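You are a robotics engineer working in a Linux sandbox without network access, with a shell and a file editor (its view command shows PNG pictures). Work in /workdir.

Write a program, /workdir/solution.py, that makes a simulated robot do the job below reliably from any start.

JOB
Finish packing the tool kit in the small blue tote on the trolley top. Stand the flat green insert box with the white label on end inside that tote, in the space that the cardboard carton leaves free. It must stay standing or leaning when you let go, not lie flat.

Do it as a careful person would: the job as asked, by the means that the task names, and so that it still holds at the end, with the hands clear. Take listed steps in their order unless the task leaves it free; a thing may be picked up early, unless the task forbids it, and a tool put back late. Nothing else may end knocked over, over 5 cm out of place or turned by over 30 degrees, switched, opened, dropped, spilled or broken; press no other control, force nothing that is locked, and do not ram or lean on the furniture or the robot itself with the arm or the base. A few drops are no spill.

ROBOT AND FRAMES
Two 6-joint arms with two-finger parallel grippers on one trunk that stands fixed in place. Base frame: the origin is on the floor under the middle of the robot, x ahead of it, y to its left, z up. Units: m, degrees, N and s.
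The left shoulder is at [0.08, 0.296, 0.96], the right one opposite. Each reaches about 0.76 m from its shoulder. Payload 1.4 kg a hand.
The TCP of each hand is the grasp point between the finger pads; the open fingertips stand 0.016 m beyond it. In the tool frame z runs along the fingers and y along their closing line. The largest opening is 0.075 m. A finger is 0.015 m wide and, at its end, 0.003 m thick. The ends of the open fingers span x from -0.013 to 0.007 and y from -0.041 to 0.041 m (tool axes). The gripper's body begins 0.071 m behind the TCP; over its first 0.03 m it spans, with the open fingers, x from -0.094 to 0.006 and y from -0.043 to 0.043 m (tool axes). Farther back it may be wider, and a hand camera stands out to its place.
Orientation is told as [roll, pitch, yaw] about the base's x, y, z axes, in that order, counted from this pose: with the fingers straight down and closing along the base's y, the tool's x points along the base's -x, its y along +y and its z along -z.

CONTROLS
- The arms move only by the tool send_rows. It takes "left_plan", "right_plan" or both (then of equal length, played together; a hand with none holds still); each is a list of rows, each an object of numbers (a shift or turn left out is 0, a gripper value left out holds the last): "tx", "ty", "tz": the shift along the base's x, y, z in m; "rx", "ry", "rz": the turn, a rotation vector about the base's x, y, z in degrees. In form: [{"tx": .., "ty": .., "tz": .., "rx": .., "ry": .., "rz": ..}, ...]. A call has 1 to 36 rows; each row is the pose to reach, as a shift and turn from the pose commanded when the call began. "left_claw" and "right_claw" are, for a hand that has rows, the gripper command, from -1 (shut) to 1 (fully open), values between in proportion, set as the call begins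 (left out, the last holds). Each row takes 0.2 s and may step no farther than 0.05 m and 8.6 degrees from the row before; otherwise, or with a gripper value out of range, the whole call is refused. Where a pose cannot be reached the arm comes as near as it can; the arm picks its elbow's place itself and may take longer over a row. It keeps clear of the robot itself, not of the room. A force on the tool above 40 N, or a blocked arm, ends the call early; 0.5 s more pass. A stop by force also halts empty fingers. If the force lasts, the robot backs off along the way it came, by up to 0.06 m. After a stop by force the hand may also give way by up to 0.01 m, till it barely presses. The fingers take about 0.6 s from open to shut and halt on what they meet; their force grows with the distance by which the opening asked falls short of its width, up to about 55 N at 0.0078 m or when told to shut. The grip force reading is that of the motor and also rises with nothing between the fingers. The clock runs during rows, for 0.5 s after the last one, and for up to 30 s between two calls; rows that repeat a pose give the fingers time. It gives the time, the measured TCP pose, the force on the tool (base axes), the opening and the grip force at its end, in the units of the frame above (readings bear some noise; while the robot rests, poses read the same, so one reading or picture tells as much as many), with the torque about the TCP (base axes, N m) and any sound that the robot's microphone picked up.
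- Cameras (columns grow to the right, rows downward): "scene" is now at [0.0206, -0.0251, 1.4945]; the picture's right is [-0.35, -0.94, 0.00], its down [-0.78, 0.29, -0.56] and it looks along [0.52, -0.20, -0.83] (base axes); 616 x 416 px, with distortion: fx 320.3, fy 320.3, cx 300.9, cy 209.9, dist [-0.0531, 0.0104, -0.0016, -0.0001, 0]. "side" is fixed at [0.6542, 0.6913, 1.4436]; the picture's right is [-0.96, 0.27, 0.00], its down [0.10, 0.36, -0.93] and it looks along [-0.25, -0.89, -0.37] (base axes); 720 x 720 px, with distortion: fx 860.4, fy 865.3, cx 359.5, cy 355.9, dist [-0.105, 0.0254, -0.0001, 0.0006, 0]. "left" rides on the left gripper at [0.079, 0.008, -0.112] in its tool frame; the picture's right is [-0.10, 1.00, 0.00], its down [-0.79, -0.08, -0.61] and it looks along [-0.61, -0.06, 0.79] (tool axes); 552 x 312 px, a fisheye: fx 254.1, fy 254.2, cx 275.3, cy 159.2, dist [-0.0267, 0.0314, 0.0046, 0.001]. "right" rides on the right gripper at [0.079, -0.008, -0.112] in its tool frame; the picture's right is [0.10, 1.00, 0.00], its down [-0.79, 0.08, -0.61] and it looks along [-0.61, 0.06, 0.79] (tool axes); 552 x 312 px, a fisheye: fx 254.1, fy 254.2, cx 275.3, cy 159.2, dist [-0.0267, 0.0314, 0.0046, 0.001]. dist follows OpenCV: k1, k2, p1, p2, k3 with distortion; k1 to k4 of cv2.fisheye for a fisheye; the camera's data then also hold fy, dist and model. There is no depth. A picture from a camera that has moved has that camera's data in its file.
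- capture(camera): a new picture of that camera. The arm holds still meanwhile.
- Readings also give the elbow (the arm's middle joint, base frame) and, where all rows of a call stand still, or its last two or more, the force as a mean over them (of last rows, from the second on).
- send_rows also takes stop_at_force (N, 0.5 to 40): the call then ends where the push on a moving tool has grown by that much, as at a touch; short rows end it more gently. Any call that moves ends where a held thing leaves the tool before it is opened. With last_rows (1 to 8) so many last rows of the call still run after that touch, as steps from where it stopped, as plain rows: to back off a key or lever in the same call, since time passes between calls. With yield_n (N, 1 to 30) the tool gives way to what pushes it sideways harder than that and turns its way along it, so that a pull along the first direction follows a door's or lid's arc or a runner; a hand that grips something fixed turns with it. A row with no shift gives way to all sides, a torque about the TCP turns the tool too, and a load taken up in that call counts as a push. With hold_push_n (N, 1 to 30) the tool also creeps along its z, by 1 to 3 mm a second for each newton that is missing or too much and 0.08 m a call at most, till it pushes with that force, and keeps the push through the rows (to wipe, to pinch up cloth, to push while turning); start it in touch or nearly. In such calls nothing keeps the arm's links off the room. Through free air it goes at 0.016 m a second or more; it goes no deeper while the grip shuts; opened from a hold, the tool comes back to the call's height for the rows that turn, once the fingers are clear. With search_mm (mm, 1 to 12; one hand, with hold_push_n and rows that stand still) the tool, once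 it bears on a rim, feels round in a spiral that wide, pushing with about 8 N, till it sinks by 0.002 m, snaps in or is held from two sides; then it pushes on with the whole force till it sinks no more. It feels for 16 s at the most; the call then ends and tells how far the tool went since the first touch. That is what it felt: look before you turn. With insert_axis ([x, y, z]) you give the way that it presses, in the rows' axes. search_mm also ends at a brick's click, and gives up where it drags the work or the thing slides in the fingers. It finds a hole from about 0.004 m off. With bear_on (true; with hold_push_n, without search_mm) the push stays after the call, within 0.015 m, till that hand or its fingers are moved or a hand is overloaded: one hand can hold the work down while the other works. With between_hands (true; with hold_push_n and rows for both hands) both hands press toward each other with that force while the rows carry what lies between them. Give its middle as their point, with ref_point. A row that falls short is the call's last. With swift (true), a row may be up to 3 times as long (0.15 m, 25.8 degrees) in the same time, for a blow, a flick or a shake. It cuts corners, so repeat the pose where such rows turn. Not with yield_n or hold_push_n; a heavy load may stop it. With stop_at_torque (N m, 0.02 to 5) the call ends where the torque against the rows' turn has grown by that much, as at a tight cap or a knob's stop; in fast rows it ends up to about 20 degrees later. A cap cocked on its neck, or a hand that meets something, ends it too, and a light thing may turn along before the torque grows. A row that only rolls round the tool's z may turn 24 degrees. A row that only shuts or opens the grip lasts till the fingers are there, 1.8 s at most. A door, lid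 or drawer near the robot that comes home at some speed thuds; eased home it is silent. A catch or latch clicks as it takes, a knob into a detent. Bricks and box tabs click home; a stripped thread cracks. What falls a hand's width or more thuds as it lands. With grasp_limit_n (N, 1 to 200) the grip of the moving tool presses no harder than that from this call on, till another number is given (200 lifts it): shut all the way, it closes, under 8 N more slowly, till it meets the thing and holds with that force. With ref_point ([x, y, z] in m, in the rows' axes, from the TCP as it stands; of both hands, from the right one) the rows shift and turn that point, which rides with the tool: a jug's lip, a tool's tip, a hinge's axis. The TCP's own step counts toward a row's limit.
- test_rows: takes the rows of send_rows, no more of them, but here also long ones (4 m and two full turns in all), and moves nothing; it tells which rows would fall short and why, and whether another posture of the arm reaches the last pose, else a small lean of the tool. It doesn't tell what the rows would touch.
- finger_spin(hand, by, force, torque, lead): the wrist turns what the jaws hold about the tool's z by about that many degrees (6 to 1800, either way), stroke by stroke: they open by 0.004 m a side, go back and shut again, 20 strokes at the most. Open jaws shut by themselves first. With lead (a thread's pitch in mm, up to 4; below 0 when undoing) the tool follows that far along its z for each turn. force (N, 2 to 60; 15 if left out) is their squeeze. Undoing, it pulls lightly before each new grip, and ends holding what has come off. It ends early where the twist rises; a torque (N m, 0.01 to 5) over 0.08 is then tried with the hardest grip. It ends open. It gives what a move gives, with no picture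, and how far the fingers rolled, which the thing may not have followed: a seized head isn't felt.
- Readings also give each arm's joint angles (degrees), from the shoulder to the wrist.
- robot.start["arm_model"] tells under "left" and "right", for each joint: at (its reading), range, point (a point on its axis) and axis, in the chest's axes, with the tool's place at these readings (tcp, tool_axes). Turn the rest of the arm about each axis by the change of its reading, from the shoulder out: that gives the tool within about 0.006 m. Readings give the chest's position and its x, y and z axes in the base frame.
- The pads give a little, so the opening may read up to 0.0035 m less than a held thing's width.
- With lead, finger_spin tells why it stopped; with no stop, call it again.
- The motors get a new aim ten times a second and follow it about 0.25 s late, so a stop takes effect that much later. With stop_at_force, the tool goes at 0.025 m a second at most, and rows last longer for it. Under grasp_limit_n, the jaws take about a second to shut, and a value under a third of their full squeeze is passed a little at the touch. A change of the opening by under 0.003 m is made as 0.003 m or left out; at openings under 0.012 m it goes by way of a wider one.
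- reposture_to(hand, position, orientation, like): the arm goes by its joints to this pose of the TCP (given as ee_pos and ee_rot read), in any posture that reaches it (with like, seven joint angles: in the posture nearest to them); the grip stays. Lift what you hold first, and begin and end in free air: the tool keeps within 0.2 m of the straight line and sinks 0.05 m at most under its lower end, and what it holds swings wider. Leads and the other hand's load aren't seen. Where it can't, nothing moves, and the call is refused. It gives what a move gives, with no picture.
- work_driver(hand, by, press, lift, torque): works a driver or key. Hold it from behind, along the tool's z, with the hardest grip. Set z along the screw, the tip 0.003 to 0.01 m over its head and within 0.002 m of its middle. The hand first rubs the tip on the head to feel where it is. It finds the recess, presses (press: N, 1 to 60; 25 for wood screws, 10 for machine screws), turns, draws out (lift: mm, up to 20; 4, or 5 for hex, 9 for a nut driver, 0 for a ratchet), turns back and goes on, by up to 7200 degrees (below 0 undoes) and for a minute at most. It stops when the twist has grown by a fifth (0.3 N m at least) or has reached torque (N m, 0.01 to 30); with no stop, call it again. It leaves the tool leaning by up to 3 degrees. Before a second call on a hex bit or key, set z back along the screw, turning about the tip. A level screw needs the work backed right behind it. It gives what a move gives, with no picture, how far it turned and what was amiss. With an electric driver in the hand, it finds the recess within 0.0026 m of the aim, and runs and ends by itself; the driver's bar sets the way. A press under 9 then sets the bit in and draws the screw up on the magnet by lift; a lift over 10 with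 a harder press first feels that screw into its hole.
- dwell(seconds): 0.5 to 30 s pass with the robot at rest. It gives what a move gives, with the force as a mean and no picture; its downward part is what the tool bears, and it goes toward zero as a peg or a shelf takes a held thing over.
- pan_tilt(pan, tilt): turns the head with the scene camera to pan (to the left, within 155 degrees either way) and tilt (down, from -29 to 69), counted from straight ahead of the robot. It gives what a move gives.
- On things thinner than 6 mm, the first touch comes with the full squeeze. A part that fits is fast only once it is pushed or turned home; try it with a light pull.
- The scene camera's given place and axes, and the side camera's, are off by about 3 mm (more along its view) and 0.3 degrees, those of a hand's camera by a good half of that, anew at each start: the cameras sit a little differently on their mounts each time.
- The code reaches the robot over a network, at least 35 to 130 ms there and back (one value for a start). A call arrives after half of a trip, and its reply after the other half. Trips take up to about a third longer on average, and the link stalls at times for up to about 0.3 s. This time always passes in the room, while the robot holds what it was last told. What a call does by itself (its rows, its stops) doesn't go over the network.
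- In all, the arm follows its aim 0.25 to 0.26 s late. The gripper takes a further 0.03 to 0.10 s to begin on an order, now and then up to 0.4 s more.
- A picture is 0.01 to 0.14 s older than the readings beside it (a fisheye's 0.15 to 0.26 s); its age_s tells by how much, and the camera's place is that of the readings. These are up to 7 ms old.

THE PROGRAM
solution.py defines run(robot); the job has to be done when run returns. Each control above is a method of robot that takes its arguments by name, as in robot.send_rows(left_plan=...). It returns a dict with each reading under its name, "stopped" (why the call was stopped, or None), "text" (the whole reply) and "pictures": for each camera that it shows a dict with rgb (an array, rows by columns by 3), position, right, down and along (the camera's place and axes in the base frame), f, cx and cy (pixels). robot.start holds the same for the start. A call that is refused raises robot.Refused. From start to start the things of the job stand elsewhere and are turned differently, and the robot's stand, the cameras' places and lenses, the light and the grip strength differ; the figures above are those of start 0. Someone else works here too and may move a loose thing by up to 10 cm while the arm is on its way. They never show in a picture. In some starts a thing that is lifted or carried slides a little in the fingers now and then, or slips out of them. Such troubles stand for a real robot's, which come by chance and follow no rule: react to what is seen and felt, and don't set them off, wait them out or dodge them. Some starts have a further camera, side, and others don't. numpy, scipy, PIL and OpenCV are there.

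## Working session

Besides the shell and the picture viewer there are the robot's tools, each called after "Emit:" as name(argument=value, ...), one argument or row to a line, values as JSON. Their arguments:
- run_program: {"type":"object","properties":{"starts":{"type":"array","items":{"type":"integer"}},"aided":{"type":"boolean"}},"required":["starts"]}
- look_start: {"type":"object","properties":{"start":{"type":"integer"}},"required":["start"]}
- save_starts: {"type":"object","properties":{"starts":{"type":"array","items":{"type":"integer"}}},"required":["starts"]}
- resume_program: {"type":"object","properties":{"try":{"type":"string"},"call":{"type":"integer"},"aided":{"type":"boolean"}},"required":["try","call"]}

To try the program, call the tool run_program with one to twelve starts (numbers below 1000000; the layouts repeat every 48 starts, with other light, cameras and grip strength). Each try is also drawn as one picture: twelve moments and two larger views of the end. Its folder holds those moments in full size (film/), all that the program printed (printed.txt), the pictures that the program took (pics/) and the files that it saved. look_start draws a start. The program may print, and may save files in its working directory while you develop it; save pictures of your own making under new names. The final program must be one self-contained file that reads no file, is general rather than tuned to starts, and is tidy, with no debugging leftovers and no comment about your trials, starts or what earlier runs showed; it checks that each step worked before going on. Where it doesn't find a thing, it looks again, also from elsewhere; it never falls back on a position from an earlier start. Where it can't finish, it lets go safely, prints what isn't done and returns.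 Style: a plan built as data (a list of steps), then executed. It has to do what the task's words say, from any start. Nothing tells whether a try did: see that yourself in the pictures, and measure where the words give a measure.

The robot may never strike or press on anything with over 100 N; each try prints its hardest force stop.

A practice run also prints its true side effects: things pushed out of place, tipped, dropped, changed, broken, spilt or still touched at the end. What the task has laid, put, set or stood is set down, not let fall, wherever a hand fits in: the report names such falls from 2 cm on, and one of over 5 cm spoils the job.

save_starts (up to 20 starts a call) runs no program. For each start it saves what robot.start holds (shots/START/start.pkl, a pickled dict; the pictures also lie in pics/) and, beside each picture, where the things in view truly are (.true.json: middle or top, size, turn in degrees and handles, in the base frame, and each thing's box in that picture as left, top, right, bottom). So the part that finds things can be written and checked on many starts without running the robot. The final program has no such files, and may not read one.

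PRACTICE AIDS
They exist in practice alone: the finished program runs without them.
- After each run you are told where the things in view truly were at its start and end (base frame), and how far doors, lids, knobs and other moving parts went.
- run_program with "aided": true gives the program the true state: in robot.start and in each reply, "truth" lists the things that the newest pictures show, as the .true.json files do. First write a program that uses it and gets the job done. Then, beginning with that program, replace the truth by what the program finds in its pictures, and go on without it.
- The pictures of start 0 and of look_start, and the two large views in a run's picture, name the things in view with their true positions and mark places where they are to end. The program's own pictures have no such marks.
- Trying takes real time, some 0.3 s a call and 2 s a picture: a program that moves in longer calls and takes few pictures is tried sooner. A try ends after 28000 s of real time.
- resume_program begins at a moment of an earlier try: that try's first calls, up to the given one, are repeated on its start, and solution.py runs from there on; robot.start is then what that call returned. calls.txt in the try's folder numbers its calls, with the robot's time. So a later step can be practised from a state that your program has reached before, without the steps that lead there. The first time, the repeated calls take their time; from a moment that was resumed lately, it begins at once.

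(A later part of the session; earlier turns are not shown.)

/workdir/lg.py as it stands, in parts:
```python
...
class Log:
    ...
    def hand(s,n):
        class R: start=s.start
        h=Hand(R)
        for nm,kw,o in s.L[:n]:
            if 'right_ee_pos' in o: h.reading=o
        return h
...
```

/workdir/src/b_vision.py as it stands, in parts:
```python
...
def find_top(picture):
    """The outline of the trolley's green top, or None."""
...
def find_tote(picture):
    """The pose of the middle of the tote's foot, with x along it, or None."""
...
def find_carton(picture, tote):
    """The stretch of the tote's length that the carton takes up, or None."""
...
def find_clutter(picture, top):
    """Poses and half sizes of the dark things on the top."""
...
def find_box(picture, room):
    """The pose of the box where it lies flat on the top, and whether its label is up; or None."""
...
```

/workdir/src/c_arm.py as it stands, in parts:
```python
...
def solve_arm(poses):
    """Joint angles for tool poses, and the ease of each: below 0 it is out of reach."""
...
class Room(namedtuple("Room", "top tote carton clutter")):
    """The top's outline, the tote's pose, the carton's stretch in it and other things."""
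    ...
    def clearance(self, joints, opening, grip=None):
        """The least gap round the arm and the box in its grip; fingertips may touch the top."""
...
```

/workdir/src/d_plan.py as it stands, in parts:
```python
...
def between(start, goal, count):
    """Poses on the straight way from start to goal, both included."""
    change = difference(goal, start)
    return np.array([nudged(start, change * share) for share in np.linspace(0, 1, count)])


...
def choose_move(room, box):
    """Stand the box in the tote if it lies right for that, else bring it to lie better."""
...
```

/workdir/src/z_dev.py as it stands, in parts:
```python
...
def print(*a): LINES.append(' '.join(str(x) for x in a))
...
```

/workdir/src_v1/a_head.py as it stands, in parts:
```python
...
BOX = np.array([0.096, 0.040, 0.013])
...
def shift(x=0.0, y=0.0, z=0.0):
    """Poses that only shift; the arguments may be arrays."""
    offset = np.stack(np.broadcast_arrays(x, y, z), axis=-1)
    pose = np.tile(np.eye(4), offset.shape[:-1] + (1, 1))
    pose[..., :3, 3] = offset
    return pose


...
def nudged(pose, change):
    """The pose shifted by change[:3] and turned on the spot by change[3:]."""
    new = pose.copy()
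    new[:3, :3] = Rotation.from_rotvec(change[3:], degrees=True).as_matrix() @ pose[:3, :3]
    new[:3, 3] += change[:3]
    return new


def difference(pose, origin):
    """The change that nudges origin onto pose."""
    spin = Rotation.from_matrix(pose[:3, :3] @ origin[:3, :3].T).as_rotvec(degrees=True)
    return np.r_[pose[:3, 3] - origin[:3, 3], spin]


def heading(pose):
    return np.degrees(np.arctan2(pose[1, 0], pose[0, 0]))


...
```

```bash
cd /workdir && cat src/e_steps.py; cat src/z_dev.py
```

```text
# --------------------------------------------------------------- the steps

PARK = np.array([-6.0, -28, 85, 75, 90, 0])
HEAD_VIEWS = [(-15, 48), (-32, 44), (5, 52)]
LOOKOUTS = np.array([(-22, 18, 85, 10, 62, -105), (0, 20, 65, 40, 90, -95)])
GRIP_FORCE = 20
IN_SIGHT = (0.02, 0.02, 0.008, 4, 4, 10)
SEEN_AGAIN = (0.006, 0.006, 0.006, 1.5, 1.5, 3)
IN_THE_FINGERS = (0.012, 0.002, 0.008, 2, 15, 4)
HALF_HIDDEN = (0.012, 0.002, 0.004, 0.05, 0.05, 0.05)
READING_ERROR = (0.012, 0.012, 0.012, 5, 5, 5)
LIKE = 0.6
ROUNDS = 20

Step = namedtuple("Step", "title action arguments", defaults=[()])


class Job:
    """What is known of the work place, and the steps that act on it."""

    def __init__(self, robot):
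        self.robot, self.hand = robot, Hand(robot)
        self.room = self.box = self.label_up = self.move = None
        self.seen = self.face = self.grip = self.stand = self.way_out = None
        self.holding = self.done = False

    def park(self):
        hand = self.hand
        if self.room is None and hand.pose[2, 3] < TOP + 0.1:
            hand.glide(shift(-0.02, 0, TOP + 0.1 - hand.pose[2, 3]) @ hand.pose, 0.03)
        hand.travel(self.room, PARK)

    def views(self):
        """Pictures of the top from the head and then from the hand; those from the head renew the room."""
        for pan, tilt in HEAD_VIEWS:
            self.robot.pan_tilt(pan=pan, tilt=tilt)
            picture = self.hand.look("scene")
            top, tote = find_top(picture), find_tote(picture)
            carton = tote is not None and find_carton(picture, tote)
            if top is not None and carton:
                self.room = Room(top, tote, carton, find_clutter(picture, top))
                yield picture
        for joints in LOOKOUTS if self.room else []:
            x, y, _ = self.room.tote[:3, 3] - BASE
            self.hand.travel(self.room, joints + (np.degrees(np.arctan2(y, x)), 0, 0, 0, 0, 0), right_claw=1)
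            picture = self.hand.look("right")
            tote, share = fit_tote(picture, self.room.tote, READING_ERROR, 30)
            note('lookout', share, difference(tote, self.room.tote))
            yield seen_from(picture, tote @ np.linalg.inv(self.room.tote)) if share > 0.5 else picture

    def survey(self):
        for picture in self.views():
            if self.stand and shows_box(picture, resting_boxes(self.room, self.stand.wall)):
                self.done = True
                return
            found = find_box(picture, self.room)
            if found:
                self.box, self.label_up = found
                self.move = choose_move(self.room, self.box)
                return
        raise Trouble("the box or the tote is not to be seen")

    def go_over(self, move):
        self.hand.travel(self.room, solve_arm(backed_off(move.box @ move.grip, LOOK_FROM))[0],
                         right_claw=claw(move.opening))

    def sight(self, move):
        """Find the box with the hand's camera and remember the look of its face."""
        picture = self.hand.look("right")
        x, y, z = move.box[:3, 3]
        guesses = [move.box]
        for height in z - BOX[2] / 2 + np.array([0, -0.01, 0.01]):
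            for guess in match_box(picture, height, (x - 0.1, x + 0.1, y - 0.1, y + 0.1), self.label_up, 0.4):
                guesses.append(guess if guess[:3, 0] @ move.box[:3, 0] > 0 else guess @ turn("z", 180))
        fits = [fit_box(picture, guess, self.label_up, IN_SIGHT, 10) for guess in guesses]
        self.seen, share = max(fits, key=lambda fit: fit[1] - 0.01 * np.linalg.norm(difference(fit[0], move.box)[3:5]))
        moved = difference(self.seen, move.box)
        note('sight', share, moved)
        if share < 0.6 or np.linalg.norm(moved[:3]) > 0.03 or np.linalg.norm(moved[3:]) > 15:
            raise Trouble("the box is not where it was")
        self.face = Face(self.label_up, face_view(picture, self.seen, self.label_up))

    def close_in(self, move, distance, tolerance):
        """Bring the fingers to a distance from their place on the box and see the box from there."""
        hand = self.hand
        goal = backed_off(self.seen @ move.grip, distance)
        hand.settle(within_reach(goal, move.box @ move.grip, shift(z=TIP)), tolerance)
        seen, fit = track_face(hand.look("right"), self.face, [self.seen], SEEN_AGAIN)
        note('miss', fit, (np.linalg.inv(seen) @ hand.pose @ shift(z=TIP) - move.grip @ shift(z=TIP))[:3, 3], difference(seen, move.box))
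        if fit < LIKE or np.linalg.norm((seen - self.seen)[:3, 3]) > 0.015:
            raise Trouble("the box is not where it was")
        self.seen, self.grip = seen, np.linalg.inv(seen) @ hand.pose

    def straddle(self, move):
        for _ in range(3):
            self.close_in(move, 0, 0.0015)
            miss = np.abs(((self.grip - move.grip) @ shift(z=TIP))[:3, 3])
            if np.all(miss < (0.004, 0.004, 0.002)):
                return
        if np.any(miss > (0.008, 0.008, 0.005)):
            raise Trouble("the fingers do not get to the box")

    def drag(self, move):
        hand = self.hand
        hand.settle(within_reach(self.seen @ move.grip, move.box @ move.grip, shift(z=TIP)), 0.002)
        hand.glide(shift(z=-0.011) @ hand.pose, 0.004)
        note('pressed', hand.pose[:3, 3], hand.reading['right_ft_force'])
        hand.glide(shift(*(move.goal - move.box)[:2, 3], -0.003) @ hand.pose, 0.008)

    def holds(self):
        return self.holding and abs(self.hand.opening - BOX[1]) < 0.005

    def check_hold(self):
        if not self.holds():
            raise Trouble("the box is not in the fingers")

    def grasp(self):
        self.hand.jaws(0, grasp_limit_n=GRIP_FORCE)
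        self.holding = True
        self.check_hold()

    def lift(self):
        self.hand.settle(backed_off(self.hand.pose, 0.022), 0.008, 0.01)
        self.check_hold()

    def measure_grip(self):
        """See how the box sits in the fingers, where it may have slid; returns the picture."""
        self.check_hold()
        picture = self.hand.look("right")
        near, held = seen_from(picture, self.hand.pose), np.linalg.inv(self.grip)
        if np.isfinite(face_view(near, held, self.label_up)).mean() > 0.7:
            held, fit = track_face(near, self.face, turn("y", (0, -15, 15, -30, 30)) @ held, IN_THE_FINGERS)
        else:
            held, fit = track_face(near, self.face, [held], HALF_HIDDEN)
        note('held', fit, difference(held, np.linalg.inv(self.grip)), np.linalg.inv(held)[:3, 3], np.isfinite(face_view(near, held, self.label_up)).mean())
        if fit < LIKE:
            raise Trouble("the box has turned in the fingers")
        self.grip = np.linalg.inv(held)
        return picture

    def check_grip(self):
        self.measure_grip()
        if (self.grip @ shift(z=TIP))[2, 3] > 0:
            raise Trouble("the box has slid to the fingertips")

    def carry(self, goal):
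        """Bring the box just over a place on the top, keeping it low where the way is free."""
        hand = self.hand
        over = self.laid(goal, 0.018)
        joints, ease = solve_arm(between(hand.pose, over, 25))
        if (ease.min() > 0 and np.abs(np.diff(joints, axis=0)).max() < 20
                and self.room.clearance(joints[3:], BOX[1], self.grip).min() > 0.008):
            hand.glide(over)
        else:
            hand.travel(self.room, solve_arm(over)[0], self.grip)
        self.check_hold()

    def laid(self, goal, height):
        """The tool's pose with the box as flat as may be and its lowest corner at height over a place."""
        pose = within_reach(goal @ self.grip, goal @ self.move.grip, np.linalg.inv(self.grip))
        lowest = place(pose @ np.linalg.inv(self.grip), cuboid(BOX))[:, 2].min()
        return shift(z=TOP + height + (self.seen - self.move.box)[2, 3] - lowest) @ pose

    def set_down(self, goal):
        self.hand.settle(self.laid(goal, 0.012), 0.003)
        self.hand.glide(shift(z=-0.015) @ self.hand.pose, 0.005)

    def sink(self):
        """Lower the box where it is until it bears on something."""
        lowest = place(self.hand.pose @ np.linalg.inv(self.grip), cuboid(BOX))[:, 2].min()
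        self.hand.glide(shift(z=TOP - lowest) @ self.hand.pose, 0.005, stop_at_force=20)

    def let_go(self, opening):
        self.hand.jaws(opening)
        self.holding = False

    def back_off(self):
        self.hand.glide(backed_off(self.hand.pose, LOOK_FROM))

    def plan_stand(self, walls, least):
        stand = choose_stand(self.room, self.grip, walls, least)
        if stand is None:
            raise Trouble("the box cannot be stood from this grip")
        self.stand = stand
        f = np.linalg.inv(self.room.tote) @ stand.final
        note('stand', stand.wall, stand.leeway, (f @ FOOT)[:2, 3], np.degrees(np.arccos(f[2, 2])))

    def tip_upright(self):
        self.plan_stand(WALLS, 0.003)
        self.hand.travel(self.room, solve_arm(self.stand.above @ self.grip)[0], self.grip)
        self.way_out = self.hand.pose
        self.measure_grip()

    def check_tote(self):
        picture = self.hand.look("scene")
        tote, share = fit_tote(picture, self.room.tote, ON_THE_TOP, 5)
        carton = self.room.carton + (find_carton(picture, tote) or ())
        note('check tote', share, difference(tote, self.room.tote), carton)
        if share < 0.35:
            raise Trouble("the tote is not where it was")
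        self.room = self.room._replace(carton=(min(carton), max(carton)))

    def lower(self, share):
        """Lower the box part of the way, then see where the tote truly is from the hand."""
        self.plan_stand([self.stand.wall], 0)
        box = nudged(self.stand.above, share * difference(self.stand.final, self.stand.above))
        self.hand.settle(box @ self.grip, 0.006, 0.01)
        tote, fit = fit_tote(self.measure_grip(), self.room.tote, READING_ERROR, 45)
        note('tote', fit, difference(tote, self.room.tote))
        if fit > 0.6:
            self.room = self.room._replace(tote=tote)

    def foot_height(self):
        foot = np.linalg.inv(self.room.tote) @ self.hand.pose @ np.linalg.inv(self.grip) @ FOOT
        return foot[2, 3] - (TOTE_FLOOR - TOP)

    def touch_down(self):
        self.plan_stand([self.stand.wall], 0)
        self.hand.settle(shift(z=0.008) @ self.stand.final @ self.grip, 0.003, 0.01)
        for _ in range(2):
            if self.foot_height() > 0.001:
                self.hand.glide(shift(z=-0.002 - self.foot_height()) @ self.hand.pose, 0.005)
        self.check_hold()
        b = np.linalg.inv(self.room.tote) @ self.hand.pose @ np.linalg.inv(self.grip)
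        note('down', (b @ FOOT)[:3, 3], np.degrees(np.arccos(b[2, 2])))
        self.hand.look("right")

    def draw_out(self):
        hand = self.hand
        hand.glide(hand.pose @ shift(z=-0.03), 0.008)
        hand.glide(shift(z=0.07) @ hand.pose @ shift(z=-0.02))
        self.way_out = None

    def rise(self):
        if self.way_out is not None:
            self.hand.glide(self.way_out, 0.01)
            self.way_out = None


def plan_for(move):
    """The steps of one move."""
    reach = [Step("go over the box", Job.go_over, [move]),
             Step("find it with the hand's camera", Job.sight, [move]),
             Step("close in on it", Job.close_in, [move, 0.022, 0.004])]
    pick = reach + [Step("bring the fingers round it", Job.straddle, [move]),
                    Step("grasp the box", Job.grasp),
                    Step("lift it", Job.lift)]
    if move.kind == "drag":
        return reach + [Step("drag the box nearer", Job.drag, [move]), Step("back off", Job.back_off)]
    if move.kind == "carry":
        return pick + laying_plan(move.goal)
    return pick + [Step("check the grip", Job.check_grip),
                   Step("tip it upright over the tote", Job.tip_upright),
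                   Step("check the tote", Job.check_tote),
                   Step("dip its foot into the tote", Job.lower, [0.35]),
                   Step("lower it further", Job.lower, [0.6]),
                   Step("set its foot on the floor", Job.touch_down),
                   Step("let it lean on the wall", Job.let_go, [RELEASE_OPENING]),
                   Step("draw the hand out", Job.draw_out)]


def laying_plan(goal):
    return [Step("carry the box to a free place", Job.carry, [goal]),
            Step("set it down", Job.set_down, [goal]),
            Step("let go", Job.let_go, [GRIP_OPENING]),
            Step("back off", Job.back_off)]


def recovery_plan(job):
    """The steps that free the hand after a trouble, with the box set down first if it is held."""
    rise = [Step("rise out of the tote", Job.rise)]
    if job.holds():
        here = job.hand.pose @ np.linalg.inv(job.grip) if job.way_out is None else job.move.box
        places = resting_places(job.room, here, upright_grips(job.room))
        fitting = places[approach_leeway(job.room, places @ job.move.grip, GRIP_OPENING) > 0.012]
        return rise + laying_plan(fitting[0] if len(fitting) else job.move.box)
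    release = [Step("open the fingers", Job.let_go, [RELEASE_OPENING])] if job.holding else []
    return release + (rise if job.way_out is not None else [Step("back off", Job.back_off)])


LOOKING_PLAN = [Step("move the arm out of the view", Job.park),
                Step("find the box and a move for it", Job.survey)]

LETTING_GO_PLAN = [Step("lower the box where it is", Job.sink),
                   Step("let go", Job.let_go, [RELEASE_OPENING]),
                   Step("back off", Job.back_off)]


def execute(job, plan):
    """Run the steps up to the first that fails; tells whether all worked."""
    for title, action, arguments in plan:
        try:
            action(job, *arguments)
            note('STEP', title, job)
        except (Trouble, job.robot.Refused) as trouble:
            print(f"Trouble: could not {title}: {trouble}")
            job.hand.look("scene"); job.hand.look("right")
            return False
    return True


def run(robot):
    job = Job(robot)
    for _ in range(ROUNDS):
        if not execute(job, LOOKING_PLAN) or job.done:
            break
        move = job.move
        note('MOVE', move.kind, job.label_up, move.box[:2, 3], heading(move.box), move.grip[:3, 3], move.grip[:3, 2], move.goal is not None and move.goal[:2, 3])
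        if execute(job, plan_for(job.move)):
            continue
        if not any(execute(job, recovery_plan(job)) for _ in range(3)) and job.holding:
            execute(job, LETTING_GO_PLAN)
    print("The job is done." if job.done else "Not done: the box does not stand in the tote.")




# ---- development wrapper
import pickle
LOG=[]; SEEN=[0]; LINES=[]
real_print=print
def print(*a): LINES.append(' '.join(str(x) for x in a))
class Spy:
    def __init__(s,r): s.r=r; s.start=r.start; s.Refused=r.Refused
    def __getattr__(s,n):
        f=getattr(s.r,n)
        def g(**kw):
            o=f(**kw); LOG.append((n,kw,o))
            if o.get('stopped'): print('   STOP',len(LOG),o['stopped'])
            if n=='capture':
                out=[]
                for t in o.get('truth',[]):
                    if t['name']=='carbide insert box': out.append(('box',t['centre'],t['yaw'],t['tilt'],t['foot_top_z']))
                    if t['name']=='small parts tote': out.append(('tote',t['centre'][:2],t['yaw']))
                if out and out!=SEEN[0]: print('      [%d %s]'%(len(LOG),kw['camera']),*out)
                SEEN[0]=out
            return o
        return g
def note(*a):
    if a[0]=='STEP':
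        h=a[2].hand; l=h.reading
        print('%d %s: t'%(len(LOG),a[1]),l['t'],l['right_ee_pos'],l['right_ee_rot'],'F',l['right_ft_force'],'w',l['right_gripper_width'],l['right_grasp_force'],'q',h.joints)
    else: print('  ',len(LOG),*[round(float(x),3) if isinstance(x,(float,np.floating)) else x for x in a])
real_run=run
def run(robot):
    np.set_printoptions(precision=4,suppress=True,linewidth=200)
    robot=Spy(robot)
    try: real_run(robot)
    finally:
        pickle.dump((robot.start,LOG),open('log.pkl','wb')); open('notes.txt','w').write('\n'.join(LINES)+'\n')
        real_print(' '.join(l.split()[2]+('' if l.split()[3]=='True' else '(down)') if 'MOVE' in l else '!'+l.split('could not ')[1][:16].replace(' ','_') if 'Trouble' in l else 'SLIP' if 'left the tool' in l else 'STOP' if 'STOP' in l else l[:15] for l in LINES if any(w in l for w in ('STOP','Trouble','MOVE','done')))[:400])
```

```bash
cd /workdir && ls runs | tail -30; ls runs/014_start6; cat runs/014_start6/printed.txt; cat nt.sh; cat lg.py; cat rel.py
```

```text
011_start1
011_start2
011_start3
011_start4
011_start5
011_start6
011_start7
011_start8
011_start9
012_start5
013_start0
013_start1
013_start10
013_start11
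013_start4
013_start5
013_start7
013_start9
014_start12
014_start13
014_start14
014_start15
014_start16
014_start17
014_start19
014_start2
014_start3
014_start6
014_start8
014_start9
calls.txt
film
film.png
log.pkl
notes.txt
pics
printed.txt
solution.py
carry !close_in_on_it:_ carry SLIP !carry_the_box_to carry stand SLIP !tip_it_upright_o carry(down) !find_it_with_the carry(down) SLIP !carry_the_box_to carry stand The job is done
grep -v -E "go over|find it|move the arm|look over|back off|let go|open the|check the tote|grasp the" runs/$1/notes.txt | sed -E "s/ q \[.*//; s/\('tote'.*//; s/ F \[[^]]*\]//; s/  +/ /g" | cut -c1-150
exec(''.join(open('/workdir/src/'+f).read() for f in ('a_head.py','b_vision.py','c_arm.py','d_plan.py')))
import pickle,dev,time,sys
np.set_printoptions(precision=4,suppress=True,linewidth=200)
class Log:
    def __init__(s,run): s.start,s.L=pickle.load(open(f'/workdir/runs/{run}/log.pkl','rb'))
    def pic(s,n):
        nm,kw,o=s.L[n-1]; return o['pictures'][kw['camera']]
    def hand(s,n):
        class R: start=s.start
        h=Hand(R)
        for nm,kw,o in s.L[:n]:
            if 'right_ee_pos' in o: h.reading=o
        return h
    def true(s,n,name='carbide insert box'):
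        for t in s.L[n-1][2].get('truth',[]):
            if t['name']==name: return t
    def caps(s,cam): return [i+1 for i,(nm,kw,o) in enumerate(s.L) if nm=='capture' and kw['camera']==cam]
def wire(corners,pose):
    V=place(pose,corners); return [(V[a],V[b]) for a,b in [(0,1),(1,2),(2,3),(3,0),(4,5),(5,6),(6,7),(7,4),(0,4),(1,5),(2,6),(3,7)]]
def tiltof(g): return np.degrees(np.arctan2(-g[0,2],-g[2,2]))
def tile(ims,cols,out):
    h=max(i.shape[0] for i in ims); w=max(i.shape[1] for i in ims); rows=(len(ims)+cols-1)//cols
    M=np.zeros((rows*h,cols*w,3),np.uint8)
    for k,i in enumerate(ims): M[k//cols*h:k//cols*h+i.shape[0],k%cols*w:k%cols*w+i.shape[1]]=i
    cv2.imwrite(out,M)
from lg import *
import glob,os,re
for run in sorted(glob.glob('runs/'+sys.argv[1]+'_*'),key=lambda r:int(r.split('start')[1])):
    run=os.path.basename(run); L=Log(run); txt=open(f'runs/{run}/notes.txt').read()
    for m in re.finditer(r'(\d+) down \[\s*(\S+)\s+(\S+)\s+(\S+)\s*\] (\S+)',txt):
        n=int(m[1])+1; t=L.true(n); T=L.true(n,'small parts tote'); e=None
        for k in L.caps('scene'):
            if k>n: e=L.true(k); T=T or L.true(k,'small parts tote'); break
        if not t or not T: print(run,'no truth',e and e['tilt']); continue
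        tilt=t['tilt']; lean=abs(90-tilt); foot=t['centre'][0]-.048*np.sin(np.radians(lean))+.0065
        print(run.ljust(14),'wall %.0f/%.0f'%(1e3*(.067+float(m[3])),1e3*(T['centre'][0]+.067-foot)),'side %.0f/%.0f'%(1e3*float(m[2]),1e3*(t['centre'][1]-T['centre'][1])),
          'z %.0f/%.0f'%(1e3*(float(m[4])-.005),1e3*(t['foot_top_z'][0]-.905)),'lean %.0f/%.0f'%(90-float(m[5]),lean),'yaw %.0f'%((t['yaw']+90)%180-90),'end',e and abs(90-e['tilt']),'tote',T['centre'][:2])
```

```bash
cd /workdir && cut -c1-190 runs/014_start6/notes.txt | grep -v "^[0-9]* \(move the arm\|find it\|close in\|go over\)" | head -150
```

```text
      [4 scene] ('box', [0.593, -0.221, 0.906], 143.0, 0, [0.9, 0.913]) ('tote', [0.55, -0.031], -90.0)
4 find the box and a move for it: t 4.4 [0.276, -0.3225, 1.1834] [0.5, -47.8, -6.7] F [1.5, 0.4, 2.6] w 0.075 0.1 q [ -6.  -27.9  84.8  75.4  90.    0.5]
   4 MOVE carry True [ 0.6017 -0.219 ] 144.311 [-0.0229  0.0018  0.0113] [-0.633  -0.1116 -0.766 ] [ 0.42 -0.27]
      [6 right] ('box', [0.547, -0.196, 0.906], 143.0, 0, [0.9, 0.913]) ('tote', [0.55, -0.031], -90.0)
   6 sight 1.0 [ 0.001  -0.007   0.0013  2.4468  2.6859  5.2559]
      [8 right] ('box', [0.53, -0.188, 0.906], 143.0, 0, [0.9, 0.913]) ('tote', [0.55, -0.031], -90.0)
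   8 miss 0.162 [-0.0033  0.0079  0.0285] [-0.0059  0.0055 -0.0058  2.0249  2.6669  5.6219]
Trouble: could not close in on it: the box is not where it was
11 back off: t 14.4 [0.6043, -0.2321, 0.9735] [0.8, -36.1, -20.9] F [-1.0, -0.8, -1.8] w 0.0621 0.0 q [ 10.3  44.8  47.8  55.1 107.1  25.9]
14 find the box and a move for it: t 18.4 [0.2796, -0.3222, 1.1951] [1.1, -49.2, -7.5] F [1.7, 2.4, 5.2] w 0.0621 0.0 q [ -5.9 -26.8  81.8  75.7  90.1   1. ]
   14 MOVE carry True [ 0.5382 -0.1855] 142.892 [-0.0275  0.0016  0.0153] [-0.342  -0.0982 -0.9345] [ 0.42 -0.27]
   16 sight 1.0 [-0.0043 -0.0009  0.0018  2.2666 -0.0712  4.8117]
   21 miss 0.984 [ 0.0082 -0.0045  0.0186] [-0.0066 -0.0033  0.0031  2.3748 -0.3561  4.8107]
   24 miss 0.984 [-0.0002 -0.0009  0.0004] [-0.007  -0.0044  0.0028  2.2109 -0.855   4.7431]
24 bring the fingers round it: t 30.8 [0.5542, -0.2058, 0.9247] [8.6, -18.9, -35.4] F [8.1, 1.7, 2.4] w 0.0621 0.0 q [ 9.8 43.1 58.  59.4 97.  42.5]
25 grasp the box: t 33.9 [0.5537, -0.206, 0.9243] [8.6, -18.8, -35.2] F [0.4, 1.3, -0.3] w 0.0393 16.2 q [ 9.7 43.1 58.1 59.3 96.8 42.3]
26 lift it: t 35.1 [0.5476, -0.204, 0.941] [8.4, -18.5, -35.0] F [4.1, 0.3, -0.9] w 0.0401 0.0 q [10.  42.1 56.  62.8 96.9 42.5]
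   STOP 27 stopped in row 1 (right hand): the held thing left the tool; the commanded pose is now the measured one
Trouble: could not carry the box to a free place: the box is not in the fingers
      [28 scene] ('box', [0.527, -0.186, 0.906], 142.0, 0, [0.9, 0.913]) ('tote', [0.55, -0.031], -90.0)
30 open the fingers: t 37.8 [0.5459, -0.2049, 0.9447] [8.7, -18.7, -35.4] F [-4.3, -1.3, -1.3] w 0.0544 0.0 q [ 9.9 41.2 56.8 62.6 96.9 42.8]
31 back off: t 39.4 [0.5322, -0.1941, 0.9847] [8.4, -18.1, -35.1] F [-8.9, -2.8, -5.1] w 0.0544 0.0 q [11.5 40.9 47.9 72.7 97.1 44.1]
34 find the box and a move for it: t 43.2 [0.2781, -0.3241, 1.1909] [0.1, -49.0, -6.4] F [0.8, 0.8, 2.5] w 0.0544 0.1 q [ -6.4 -27.4  83.2  75.3  89.9   0. ]
   34 MOVE carry True [ 0.534  -0.1834] 142.293 [-0.0275  0.0016  0.0153] [-0.342  -0.0982 -0.9345] [ 0.42 -0.27]
   36 sight 1.0 [-0.0074  0.0006  0.002  -0.7308 -1.3843  4.6603]
   39 miss 0.983 [ 0.0064 -0.0033  0.0189] [-0.0089 -0.0019  0.0053 -0.1244 -0.9978  4.4551]
   44 miss 0.981 [-0.001  -0.0016  0.0003] [-0.0097 -0.0031  0.004  -0.2324 -0.7294  4.5864]
44 bring the fingers round it: t 55.1 [0.5479, -0.202, 0.9264] [7.0, -20.7, -35.7] F [-1.2, -0.9, 0.1] w 0.0624 0.1 q [ 11.2  41.3  60.6  58.6 100.   43.9]
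45 grasp the box: t 58.3 [0.5478, -0.2018, 0.9238] [6.8, -20.4, -35.5] F [-6.8, -1.7, -0.2] w 0.0394 16.5 q [11.2 41.7 60.6 58.6 99.9 43.9]
47 lift it: t 61.0 [0.5415, -0.1961, 0.9457] [6.7, -20.1, -35.7] F [1.6, -0.2, -0.9] w 0.0393 16.5 q [ 12.   41.1  56.5  63.7 100.   44.9]
48 carry the box to a free place: t 63.6 [0.4372, -0.2929, 0.9504] [7.1, -20.6, -62.0] F [7.7, 1.8, 1.8] w 0.0393 16.5 q [  2.   13.2  96.4  54.6 105.1  60.6]
50 set it down: t 65.7 [0.4335, -0.2949, 0.9273] [7.1, -20.5, -62.8] F [3.6, 1.0, 2.1] w 0.0393 16.2 q [  1.7  13.2 101.6  49.5 105.1  61.2]
51 let go: t 67.3 [0.4343, -0.2943, 0.9271] [7.2, -20.6, -62.9] F [2.4, 0.7, 1.6] w 0.0622 0.1 q [  1.8  13.2 101.7  49.3 105.1  61.3]
52 back off: t 68.7 [0.4238, -0.28, 0.9668] [6.7, -20.2, -62.9] F [-0.6, -0.5, -2.1] w 0.0622 0.1 q [  4.2  10.9  95.3  59.4 105.7  63.9]
      [55 scene] ('box', [0.425, -0.27, 0.906], 116.0, 0, [0.9, 0.913]) ('tote', [0.55, -0.031], -90.0)
55 find the box and a move for it: t 71.9 [0.2803, -0.3223, 1.1886] [1.2, -48.2, -7.0] F [0.5, 1.8, -2.0] w 0.0622 0.1 q [ -6.4 -26.7  83.   75.5  89.3   0.5]
   55 MOVE stand True [ 0.4311 -0.2661] 115.738 [0.0362 0.     0.0126] [-0.3256  0.     -0.9455] False
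   57 sight 1.0 [-0.0039  0.0052 -0.0004  1.1098 -0.8167  4.7288]
   59 miss 0.948 [-0.0074  0.0011  0.0177] [-0.0034  0.0064 -0.0013  1.508  -1.082   5.2592]
   62 miss 0.958 [ 0.0005  0.0006 -0.0002] [-0.0026  0.006  -0.0002  1.4274 -1.2141  4.802 ]
62 bring the fingers round it: t 83.2 [0.409, -0.2292, 0.919] [-1.9, 18.4, 120.5] F [1.0, 0.7, 0.9] w 0.0622 0.0 q [ 26.7  14.9 107.   54.8 108.2 -94.6]
63 grasp the box: t 86.4 [0.4092, -0.2293, 0.9178] [-2.1, 18.3, 120.4] F [1.7, 0.7, 0.9] w 0.0396 16.6 q [ 26.7  14.9 107.2  54.5 108.1 -94.6]
64 lift it: t 87.6 [0.4096, -0.2354, 0.9322] [-1.0, 18.2, 120.6] F [-1.6, 0.3, -4.0] w 0.0396 16.2 q [ 25.7  14.3 104.5  58.5 108.1 -95.5]
      [65 right] ('box', [0.424, -0.275, 0.92], 117.0, 1, [0.913, 0.927]) ('tote', [0.55, -0.031], -90.0)
   65 held 0.947 [ 0.0011  0.0012 -0.0011 -0.1247  2.5582 -1.2243] [ 0.0369 -0.0012  0.0126] 0.967
65 check the grip: t 87.6 [0.4096, -0.2354, 0.9322] [-1.0, 18.2, 120.6] F [-1.6, 0.3, -4.0] w 0.0396 16.2 q [ 25.7  14.3 104.5  58.5 108.1 -95.5]
   65 stand 270.0 0.008 [ 0.045 -0.036] 74.5
   STOP 66 stopped in row 9 (right hand): the held thing left the tool; the commanded pose is now the measured one
Trouble: could not tip it upright over the tote: stopped in row 9 (right hand): the held thing left the tool; the commanded pose is now the measured one
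      [67 scene] ('box', [0.535, -0.182, 0.906], 101.0, 180, [0.9, 0.913]) ('tote', [0.55, -0.031], -90.0)
69 open the fingers: t 93.2 [0.4639, -0.1952, 1.0651] [-38.6, 6.1, 88.1] F [0.3, -0.6, 1.0] w 0.0537 0.1 q [ 28.8   7.5  89.4  50.6 112.9 -68.3]
70 back off: t 94.5 [0.4626, -0.2127, 1.1086] [-38.6, 6.2, 87.8] F [-3.1, -1.4, -5.8] w 0.0537 0.0 q [ 26.4   7.4  79.5  59.9 111.9 -70.2]
73 find the box and a move for it: t 98.9 [0.2793, -0.3236, 1.1886] [-1.4, -48.7, -4.6] F [1.3, 1.3, 1.5] w 0.0537 0.0 q [ -5.4 -27.4  83.7  75.   90.8  -0.5]
   73 MOVE carry False [ 0.5427 -0.1799] 100.644 [-0.0046  0.0033  0.016 ] [ 0.2878 -0.2093 -0.9345] [ 0.42 -0.27]
   75 sight 0.576 [-0.005   0.0006  0.0026  4.0389 -0.1183  6.1726]
Trouble: could not find it with the hand's camera: the box is not where it was
78 back off: t 108.9 [0.5419, -0.1521, 1.0173] [7.1, 20.6, -97.5] F [-8.3, -1.2, -4.5] w 0.0617 0.1 q [  6.7  40.9  47.   79.6  72.  107.4]
81 find the box and a move for it: t 113.7 [0.2787, -0.3192, 1.1803] [0.4, -48.0, -7.0] F [0.1, 2.3, 0.2] w 0.0617 0.1 q [ -4.1 -28.3  86.1  74.1  91.8   2. ]
   81 MOVE carry False [ 0.5427 -0.1802] 100.449 [-0.0046  0.0033  0.016 ] [ 0.2878 -0.2093 -0.9345] [ 0.42 -0.27]
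   83 sight 0.697 [-0.005   0.0017  0.0062  9.0041  0.2245  5.2741]
   86 miss 0.865 [ 0.0124 -0.0059  0.0169] [-0.0063 -0.0025  0.008   8.2987 -1.0783  4.6641]
   92 miss 0.805 [-0.0019 -0.0029  0.0044] [-0.0089 -0.0021  0.0072  7.2372 -1.0619  5.0068]
   98 miss 0.822 [-0.0012  0.0007 -0.0005] [-0.009  -0.0006  0.0064  6.6325 -0.4701  5.3118]
98 bring the fingers round it: t 132.7 [0.5313, -0.1893, 0.9274] [6.6, 27.1, -92.2] F [-1.4, -0.2, -1.5] w 0.0617 0.0 q [-0.4 39.3 72.8 59.5 63.4 95.5]
99 grasp the box: t 136.0 [0.5332, -0.1889, 0.9314] [7.7, 27.4, -91.7] F [2.7, -0.1, -0.1] w 0.0393 16.2 q [-0.4 39.  72.7 59.  63.  95.4]
101 lift it: t 138.2 [0.5336, -0.1841, 0.9515] [7.5, 26.3, -92.2] F [4.8, -2.1, -2.3] w 0.0393 16.3 q [ 0.5 38.2 68.8 63.3 64.4 96.6]
   STOP 102 stopped in row 10 (right hand): the held thing left the tool; the commanded pose is now the measured one
Trouble: could not carry the box to a free place: stopped in row 10 (right hand): the held thing left the tool; the commanded pose is now the measured one
      [103 scene] ('box', [0.479, -0.222, 0.906], 61.0, 0, [0.9, 0.913]) ('tote', [0.553, -0.023], -90.0)
105 open the fingers: t 143.9 [0.5056, -0.2269, 1.1228] [32.6, 24.5, -83.7] F [-1.8, 0.6, -0.1] w 0.0542 0.2 q [-5.3 15.9 68.9 64.3 63.2 93.2]
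106 back off: t 145.3 [0.5008, -0.2105, 1.1733] [33.2, 24.5, -83.1] F [-7.8, 0.9, -7.9] w 0.0542 0.1 q [-2.9 20.  51.1 76.6 64.2 95.2]
109 find the box and a move for it: t 149.9 [0.2799, -0.3202, 1.1807] [0.8, -48.3, -7.2] F [0.5, 0.8, 2.3] w 0.0542 0.0 q [ -5.  -28.2  86.1  73.8  90.8   1.5]
   109 MOVE carry True [ 0.4864 -0.2196] 62.763 [-0.0055  0.      0.0119] [ 0.342   0.     -0.9397] [ 0.42  -0.245]
   111 sight 1.0 [-0.0015  0.0097  0.001  -0.2703 -2.327   4.2183]
   113 miss 0.96 [-0.0031 -0.0017  0.0254] [-0.0015  0.0083 -0.0014  0.1104 -1.697   3.6412]
   119 miss 0.931 [ 0.0027 -0.0015  0.0002] [-0.0017  0.0065 -0.0002  0.3965 -1.8268  3.335 ]
119 bring the fingers round it: t 162.2 [0.4844, -0.2163, 0.9184] [-2.2, -21.2, 67.0] F [-6.7, -0.5, 1.6] w 0.0622 0.4 q [  9.5  29.2  81.2  55.9  73.5 -55.2]
120 grasp the box: t 165.4 [0.4852, -0.2165, 0.9184] [-2.4, -21.1, 67.1] F [-1.1, 0.1, 3.8] w 0.0394 15.9 q [  9.5  29.2  81.1  55.9  73.6 -55.2]
122 lift it: t 167.8 [0.4804, -0.2231, 0.9329] [-1.3, -20.7, 66.6] F [-2.8, -0.3, -2.5] w 0.0393 16.0 q [  8.6  28.8  78.5  60.3  73.3 -55.9]
123 carry the box to a free place: t 169.4 [0.4242, -0.2481, 0.9416] [-1.3, -20.5, 75.4] F [8.0, 0.5, 1.8] w 0.0393 16.5 q [  5.8  16.8  93.1  61.4  71.4 -67.9]
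125 set it down: t 171.6 [0.4215, -0.2488, 0.9216] [-1.3, -20.3, 75.7] F [0.4, 0.8, 0.3] w 0.0393 16.4 q [  5.8  16.9  97.5  57.1  71.4 -68.2]
126 let go: t 173.2 [0.4218, -0.2484, 0.9206] [-1.4, -20.4, 75.8] F [2.0, 1.2, 1.0] w 0.0622 0.1 q [  5.9  16.9  97.7  56.7  71.4 -68.2]
127 back off: t 174.6 [0.415, -0.2646, 0.9594] [-0.3, -19.7, 75.2] F [0.2, 1.1, -2.7] w 0.0622 0.1 q [  3.5  15.4  90.7  67.2  71.4 -70.5]
      [130 scene] ('box', [0.415, -0.254, 0.906], 70.0, 0, [0.9, 0.913]) ('tote', [0.553, -0.023], -90.0)
130 find the box and a move for it: t 178.7 [0.28, -0.3233, 1.1896] [-1.5, -48.6, -4.9] F [0.7, 1.4, -2.2] w 0.0622 0.1 q [ -4.8 -27.   83.2  75.2  91.6   0.1]
   130 MOVE stand True [ 0.4223 -0.251 ] -109.998 [ 0.0362 -0.      0.0126] [-0.3256  0.     -0.9455] False
   132 sight 1.0 [-0.0066 -0.0011  0.0019  1.1958 -0.9347  4.4856]
   134 miss 0.987 [-0.0105  0.0039  0.0192] [-0.0088 -0.0014  0.0034  1.383  -1.1925  4.5482]
   136 miss 0.989 [-0.0001  0.0008  0.0001] [-0.0102 -0.0015  0.0037  1.4942 -1.1914  4.4849]
136 bring the fingers round it: t 188.7 [0.4031, -0.2877, 0.9217] [0.6, 20.6, -105.3] F [2.5, -0.5, 2.4] w 0.0622 0.0 q [-14.9  14.4 107.8  57.   69.4  90.6]
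137 grasp the box: t 191.9 [0.4033, -0.2876, 0.9214] [0.7, 21.2, -105.4] F [0.4, -0.2, 1.2] w 0.0398 16.1 q [-15.1  14.4 108.1  56.6  68.8  90.7]
139 lift it: t 194.1 [0.4052, -0.2806, 0.9435] [0.8, 21.2, -105.4] F [1.2, -1.8, -2.6] w 0.0398 16.2 q [-13.8  12.9 104.8  60.8  68.8  92. ]
      [140 right] ('box', [0.419, -0.249, 0.928], 72.0, 0, [0.921, 0.934]) ('tote', [0.553, -0.023], -90.0)
   140 held 0.985 [ 0.0008  0.0008 -0.0003  0.5817 -0.6789 -1.7126] [ 0.0368 -0.0011  0.0117] 0.987
140 check the grip: t 194.1 [0.4052, -0.2806, 0.9435] [0.8, 21.2, -105.4] F [1.2, -1.8, -2.6] w 0.0398 16.2 q [-13.8  12.9 104.8  60.8  68.8  92. ]
   140 stand 270.0 0.01 [ 0.045 -0.036] 76.0
      [142 right] ('box', [0.569, 0.024, 1.069], 121.0, 89, [1.02, 1.118]) ('tote', [0.553, -0.023], -90.0)
   142 held 0.959 [-0.0006 -0.0004  0.001   0.1678  2.2579  0.1242] [ 0.036  -0.0007  0.0143] 0.982
142 tip it upright over the tote: t 201.0 [0.5558, 0.0242, 1.1138] [4.3, -69.7, -3.3] F [-0.6, -0.3, -0.2] w 0.0398 16.3 q [ 42.   34.1  54.4  27.5 127.7  18.2]
   143 check tote 0.534 [-0.0001  0.0014 -0.      0.     -0.0001  0.2081] (np.float64(-0.093), np.float64(-0.016999999999999932), np.float64(-0.07299999999999998), np.float64(-0.018999999999
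143 check the tote: t 201.0 [0.5558, 0.0242, 1.1138] [4.3, -69.7, -3.3] F [-0.6, -0.3, -0.2] w 0.0398 16.3 q [ 42.   34.1  54.4  27.5 127.7  18.2]
   143 stand 270.0 0.01 [ 0.045 -0.036] 74.5
      [145 right] ('box', [0.588, 0.026, 1.026], 159.0, 85, [0.977, 1.075]) ('tote', [0.553, -0.023], -90.0)
   145 held 0.951 [-0.0001  0.0001  0.0002  0.299  -1.0584  0.3125] [ 0.0362 -0.0007  0.0139] 0.985
   145 tote 0.875 [-0.003  -0.0109  0.0102 -2.2032 -1.2415  2.5525]
145 dip its foot into the tote: t 203.1 [0.5788, 0.0246, 1.071] [2.3, -66.4, -2.6] F [-2.8, -2.2, -1.1] w 0.0398 16.1 q [ 40.2  40.6  50.8  28.4 126.4  19.7]
   145 stand 270.0 0.01 [ 0.045 -0.036] 74.5
      [147 right] ('box', [0.588, 0.024, 1.007], 173.0, 82, [0.958, 1.056]) ('tote', [0.553, -0.023], -90.0)
   147 held 0.939 [-0.0001 -0.      0.0001  0.3576  0.3474  0.035 ] [ 0.036  -0.0009  0.0142] 0.985
   147 tote 0.866 [-0.0001  0.0007 -0.0004 -0.2261 -0.0456  0.5683]
147 lower it further: t 204.6 [0.5802, 0.0232, 1.053] [0.5, -63.7, 1.5] F [4.4, 5.5, 2.6] w 0.0398 16.2 q [ 39.2  41.   52.3  28.5 122.8  18.8]
   147 stand 270.0 0.01 [ 0.045 -0.036] 74.5
   149 down [ 0.0445 -0.0378  0.0038] 74.514
      [150 right] ('box', [0.596, 0.02, 0.953], -178.0, 76, [0.905, 1.001]) ('tote', [0.553, -0.023], -90.0)
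150 set its foot on the floor: t 207.5 [0.5936, 0.0203, 0.999] [-1.7, -57.8, 4.6] F [-1.4, 0.1, 0.7] w 0.0398 16.5 q [ 37.2  47.2  49.7  30.6 118.7  19.1]
151 let it lean on the wall: t 209.2 [0.594, 0.0203, 0.9985] [-1.6, -57.9, 4.5] F [3.2, 3.9, 1.0] w 0.0537 0.0 q [ 37.2  47.1  49.9  30.3 118.7  19.1]
153 draw the hand out: t 212.4 [0.5523, 0.0163, 1.0997] [-0.2, -58.4, 3.6] F [2.6, 1.2, 1.8] w 0.0537 0.1 q [ 39.6  44.4  30.8  52.1 120.2  20.9]
      [156 scene] ('box', [0.598, 0.02, 0.953], -177.0, 74, [0.905, 1.001]) ('tote', [0.553, -0.023], -90.0)
156 find the box and a move for it: t 216.9 [0.2807, -0.3205, 1.1814] [-0.7, -48.0, -5.8] F [0.5, 2.7, 1.1] w 0.0537 0.1 q [ -4.  -27.8  85.6  74.2  92.1   1.2]
The job is done.
```

```bash
cd /workdir && cat > t15.py <<'EOF'
from lg import *
L=Log('014_start6')
pic=L.pic(81); top=find_top(pic); tote=find_tote(pic); room=Room(top,tote,find_carton(pic,tote),find_clutter(pic,top))
box,up=find_box(pic,room); move=choose_move(room,box); print(move.kind,heading(move.box),heading(move.goal),move.goal[:3,3])
h=L.hand(101); grip=move.grip
over=shift(z=0.018)@move.goal@grip
ch=difference(over,h.pose); print(ch)
for name,via in [('straight',ch*.5),('shift first',ch*(1,1,1,0,0,0)),('turn first',ch*(0,0,0,1,1,1))]:
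    v=nudged(h.pose,via); P=np.r_[between(h.pose,v,13),between(v,over,13)]
    j,e=solve_arm(P); print(name,e.min(),np.abs(np.diff(j,axis=0)).max(),room.clearance(j,BOX[1],grip))
print(h.joints,solve_arm(over)[0])
EOF
python t15.py
```

```text
Traceback (most recent call last):
  File "/workdir/t15.py", line 4, in <module>
    box,up=find_box(pic,room); move=choose_move(room,box); print(move.kind,heading(move.box),heading(move.goal),move.goal[:3,3])
    ^^^^^^
TypeError: cannot unpack non-iterable NoneType object
```

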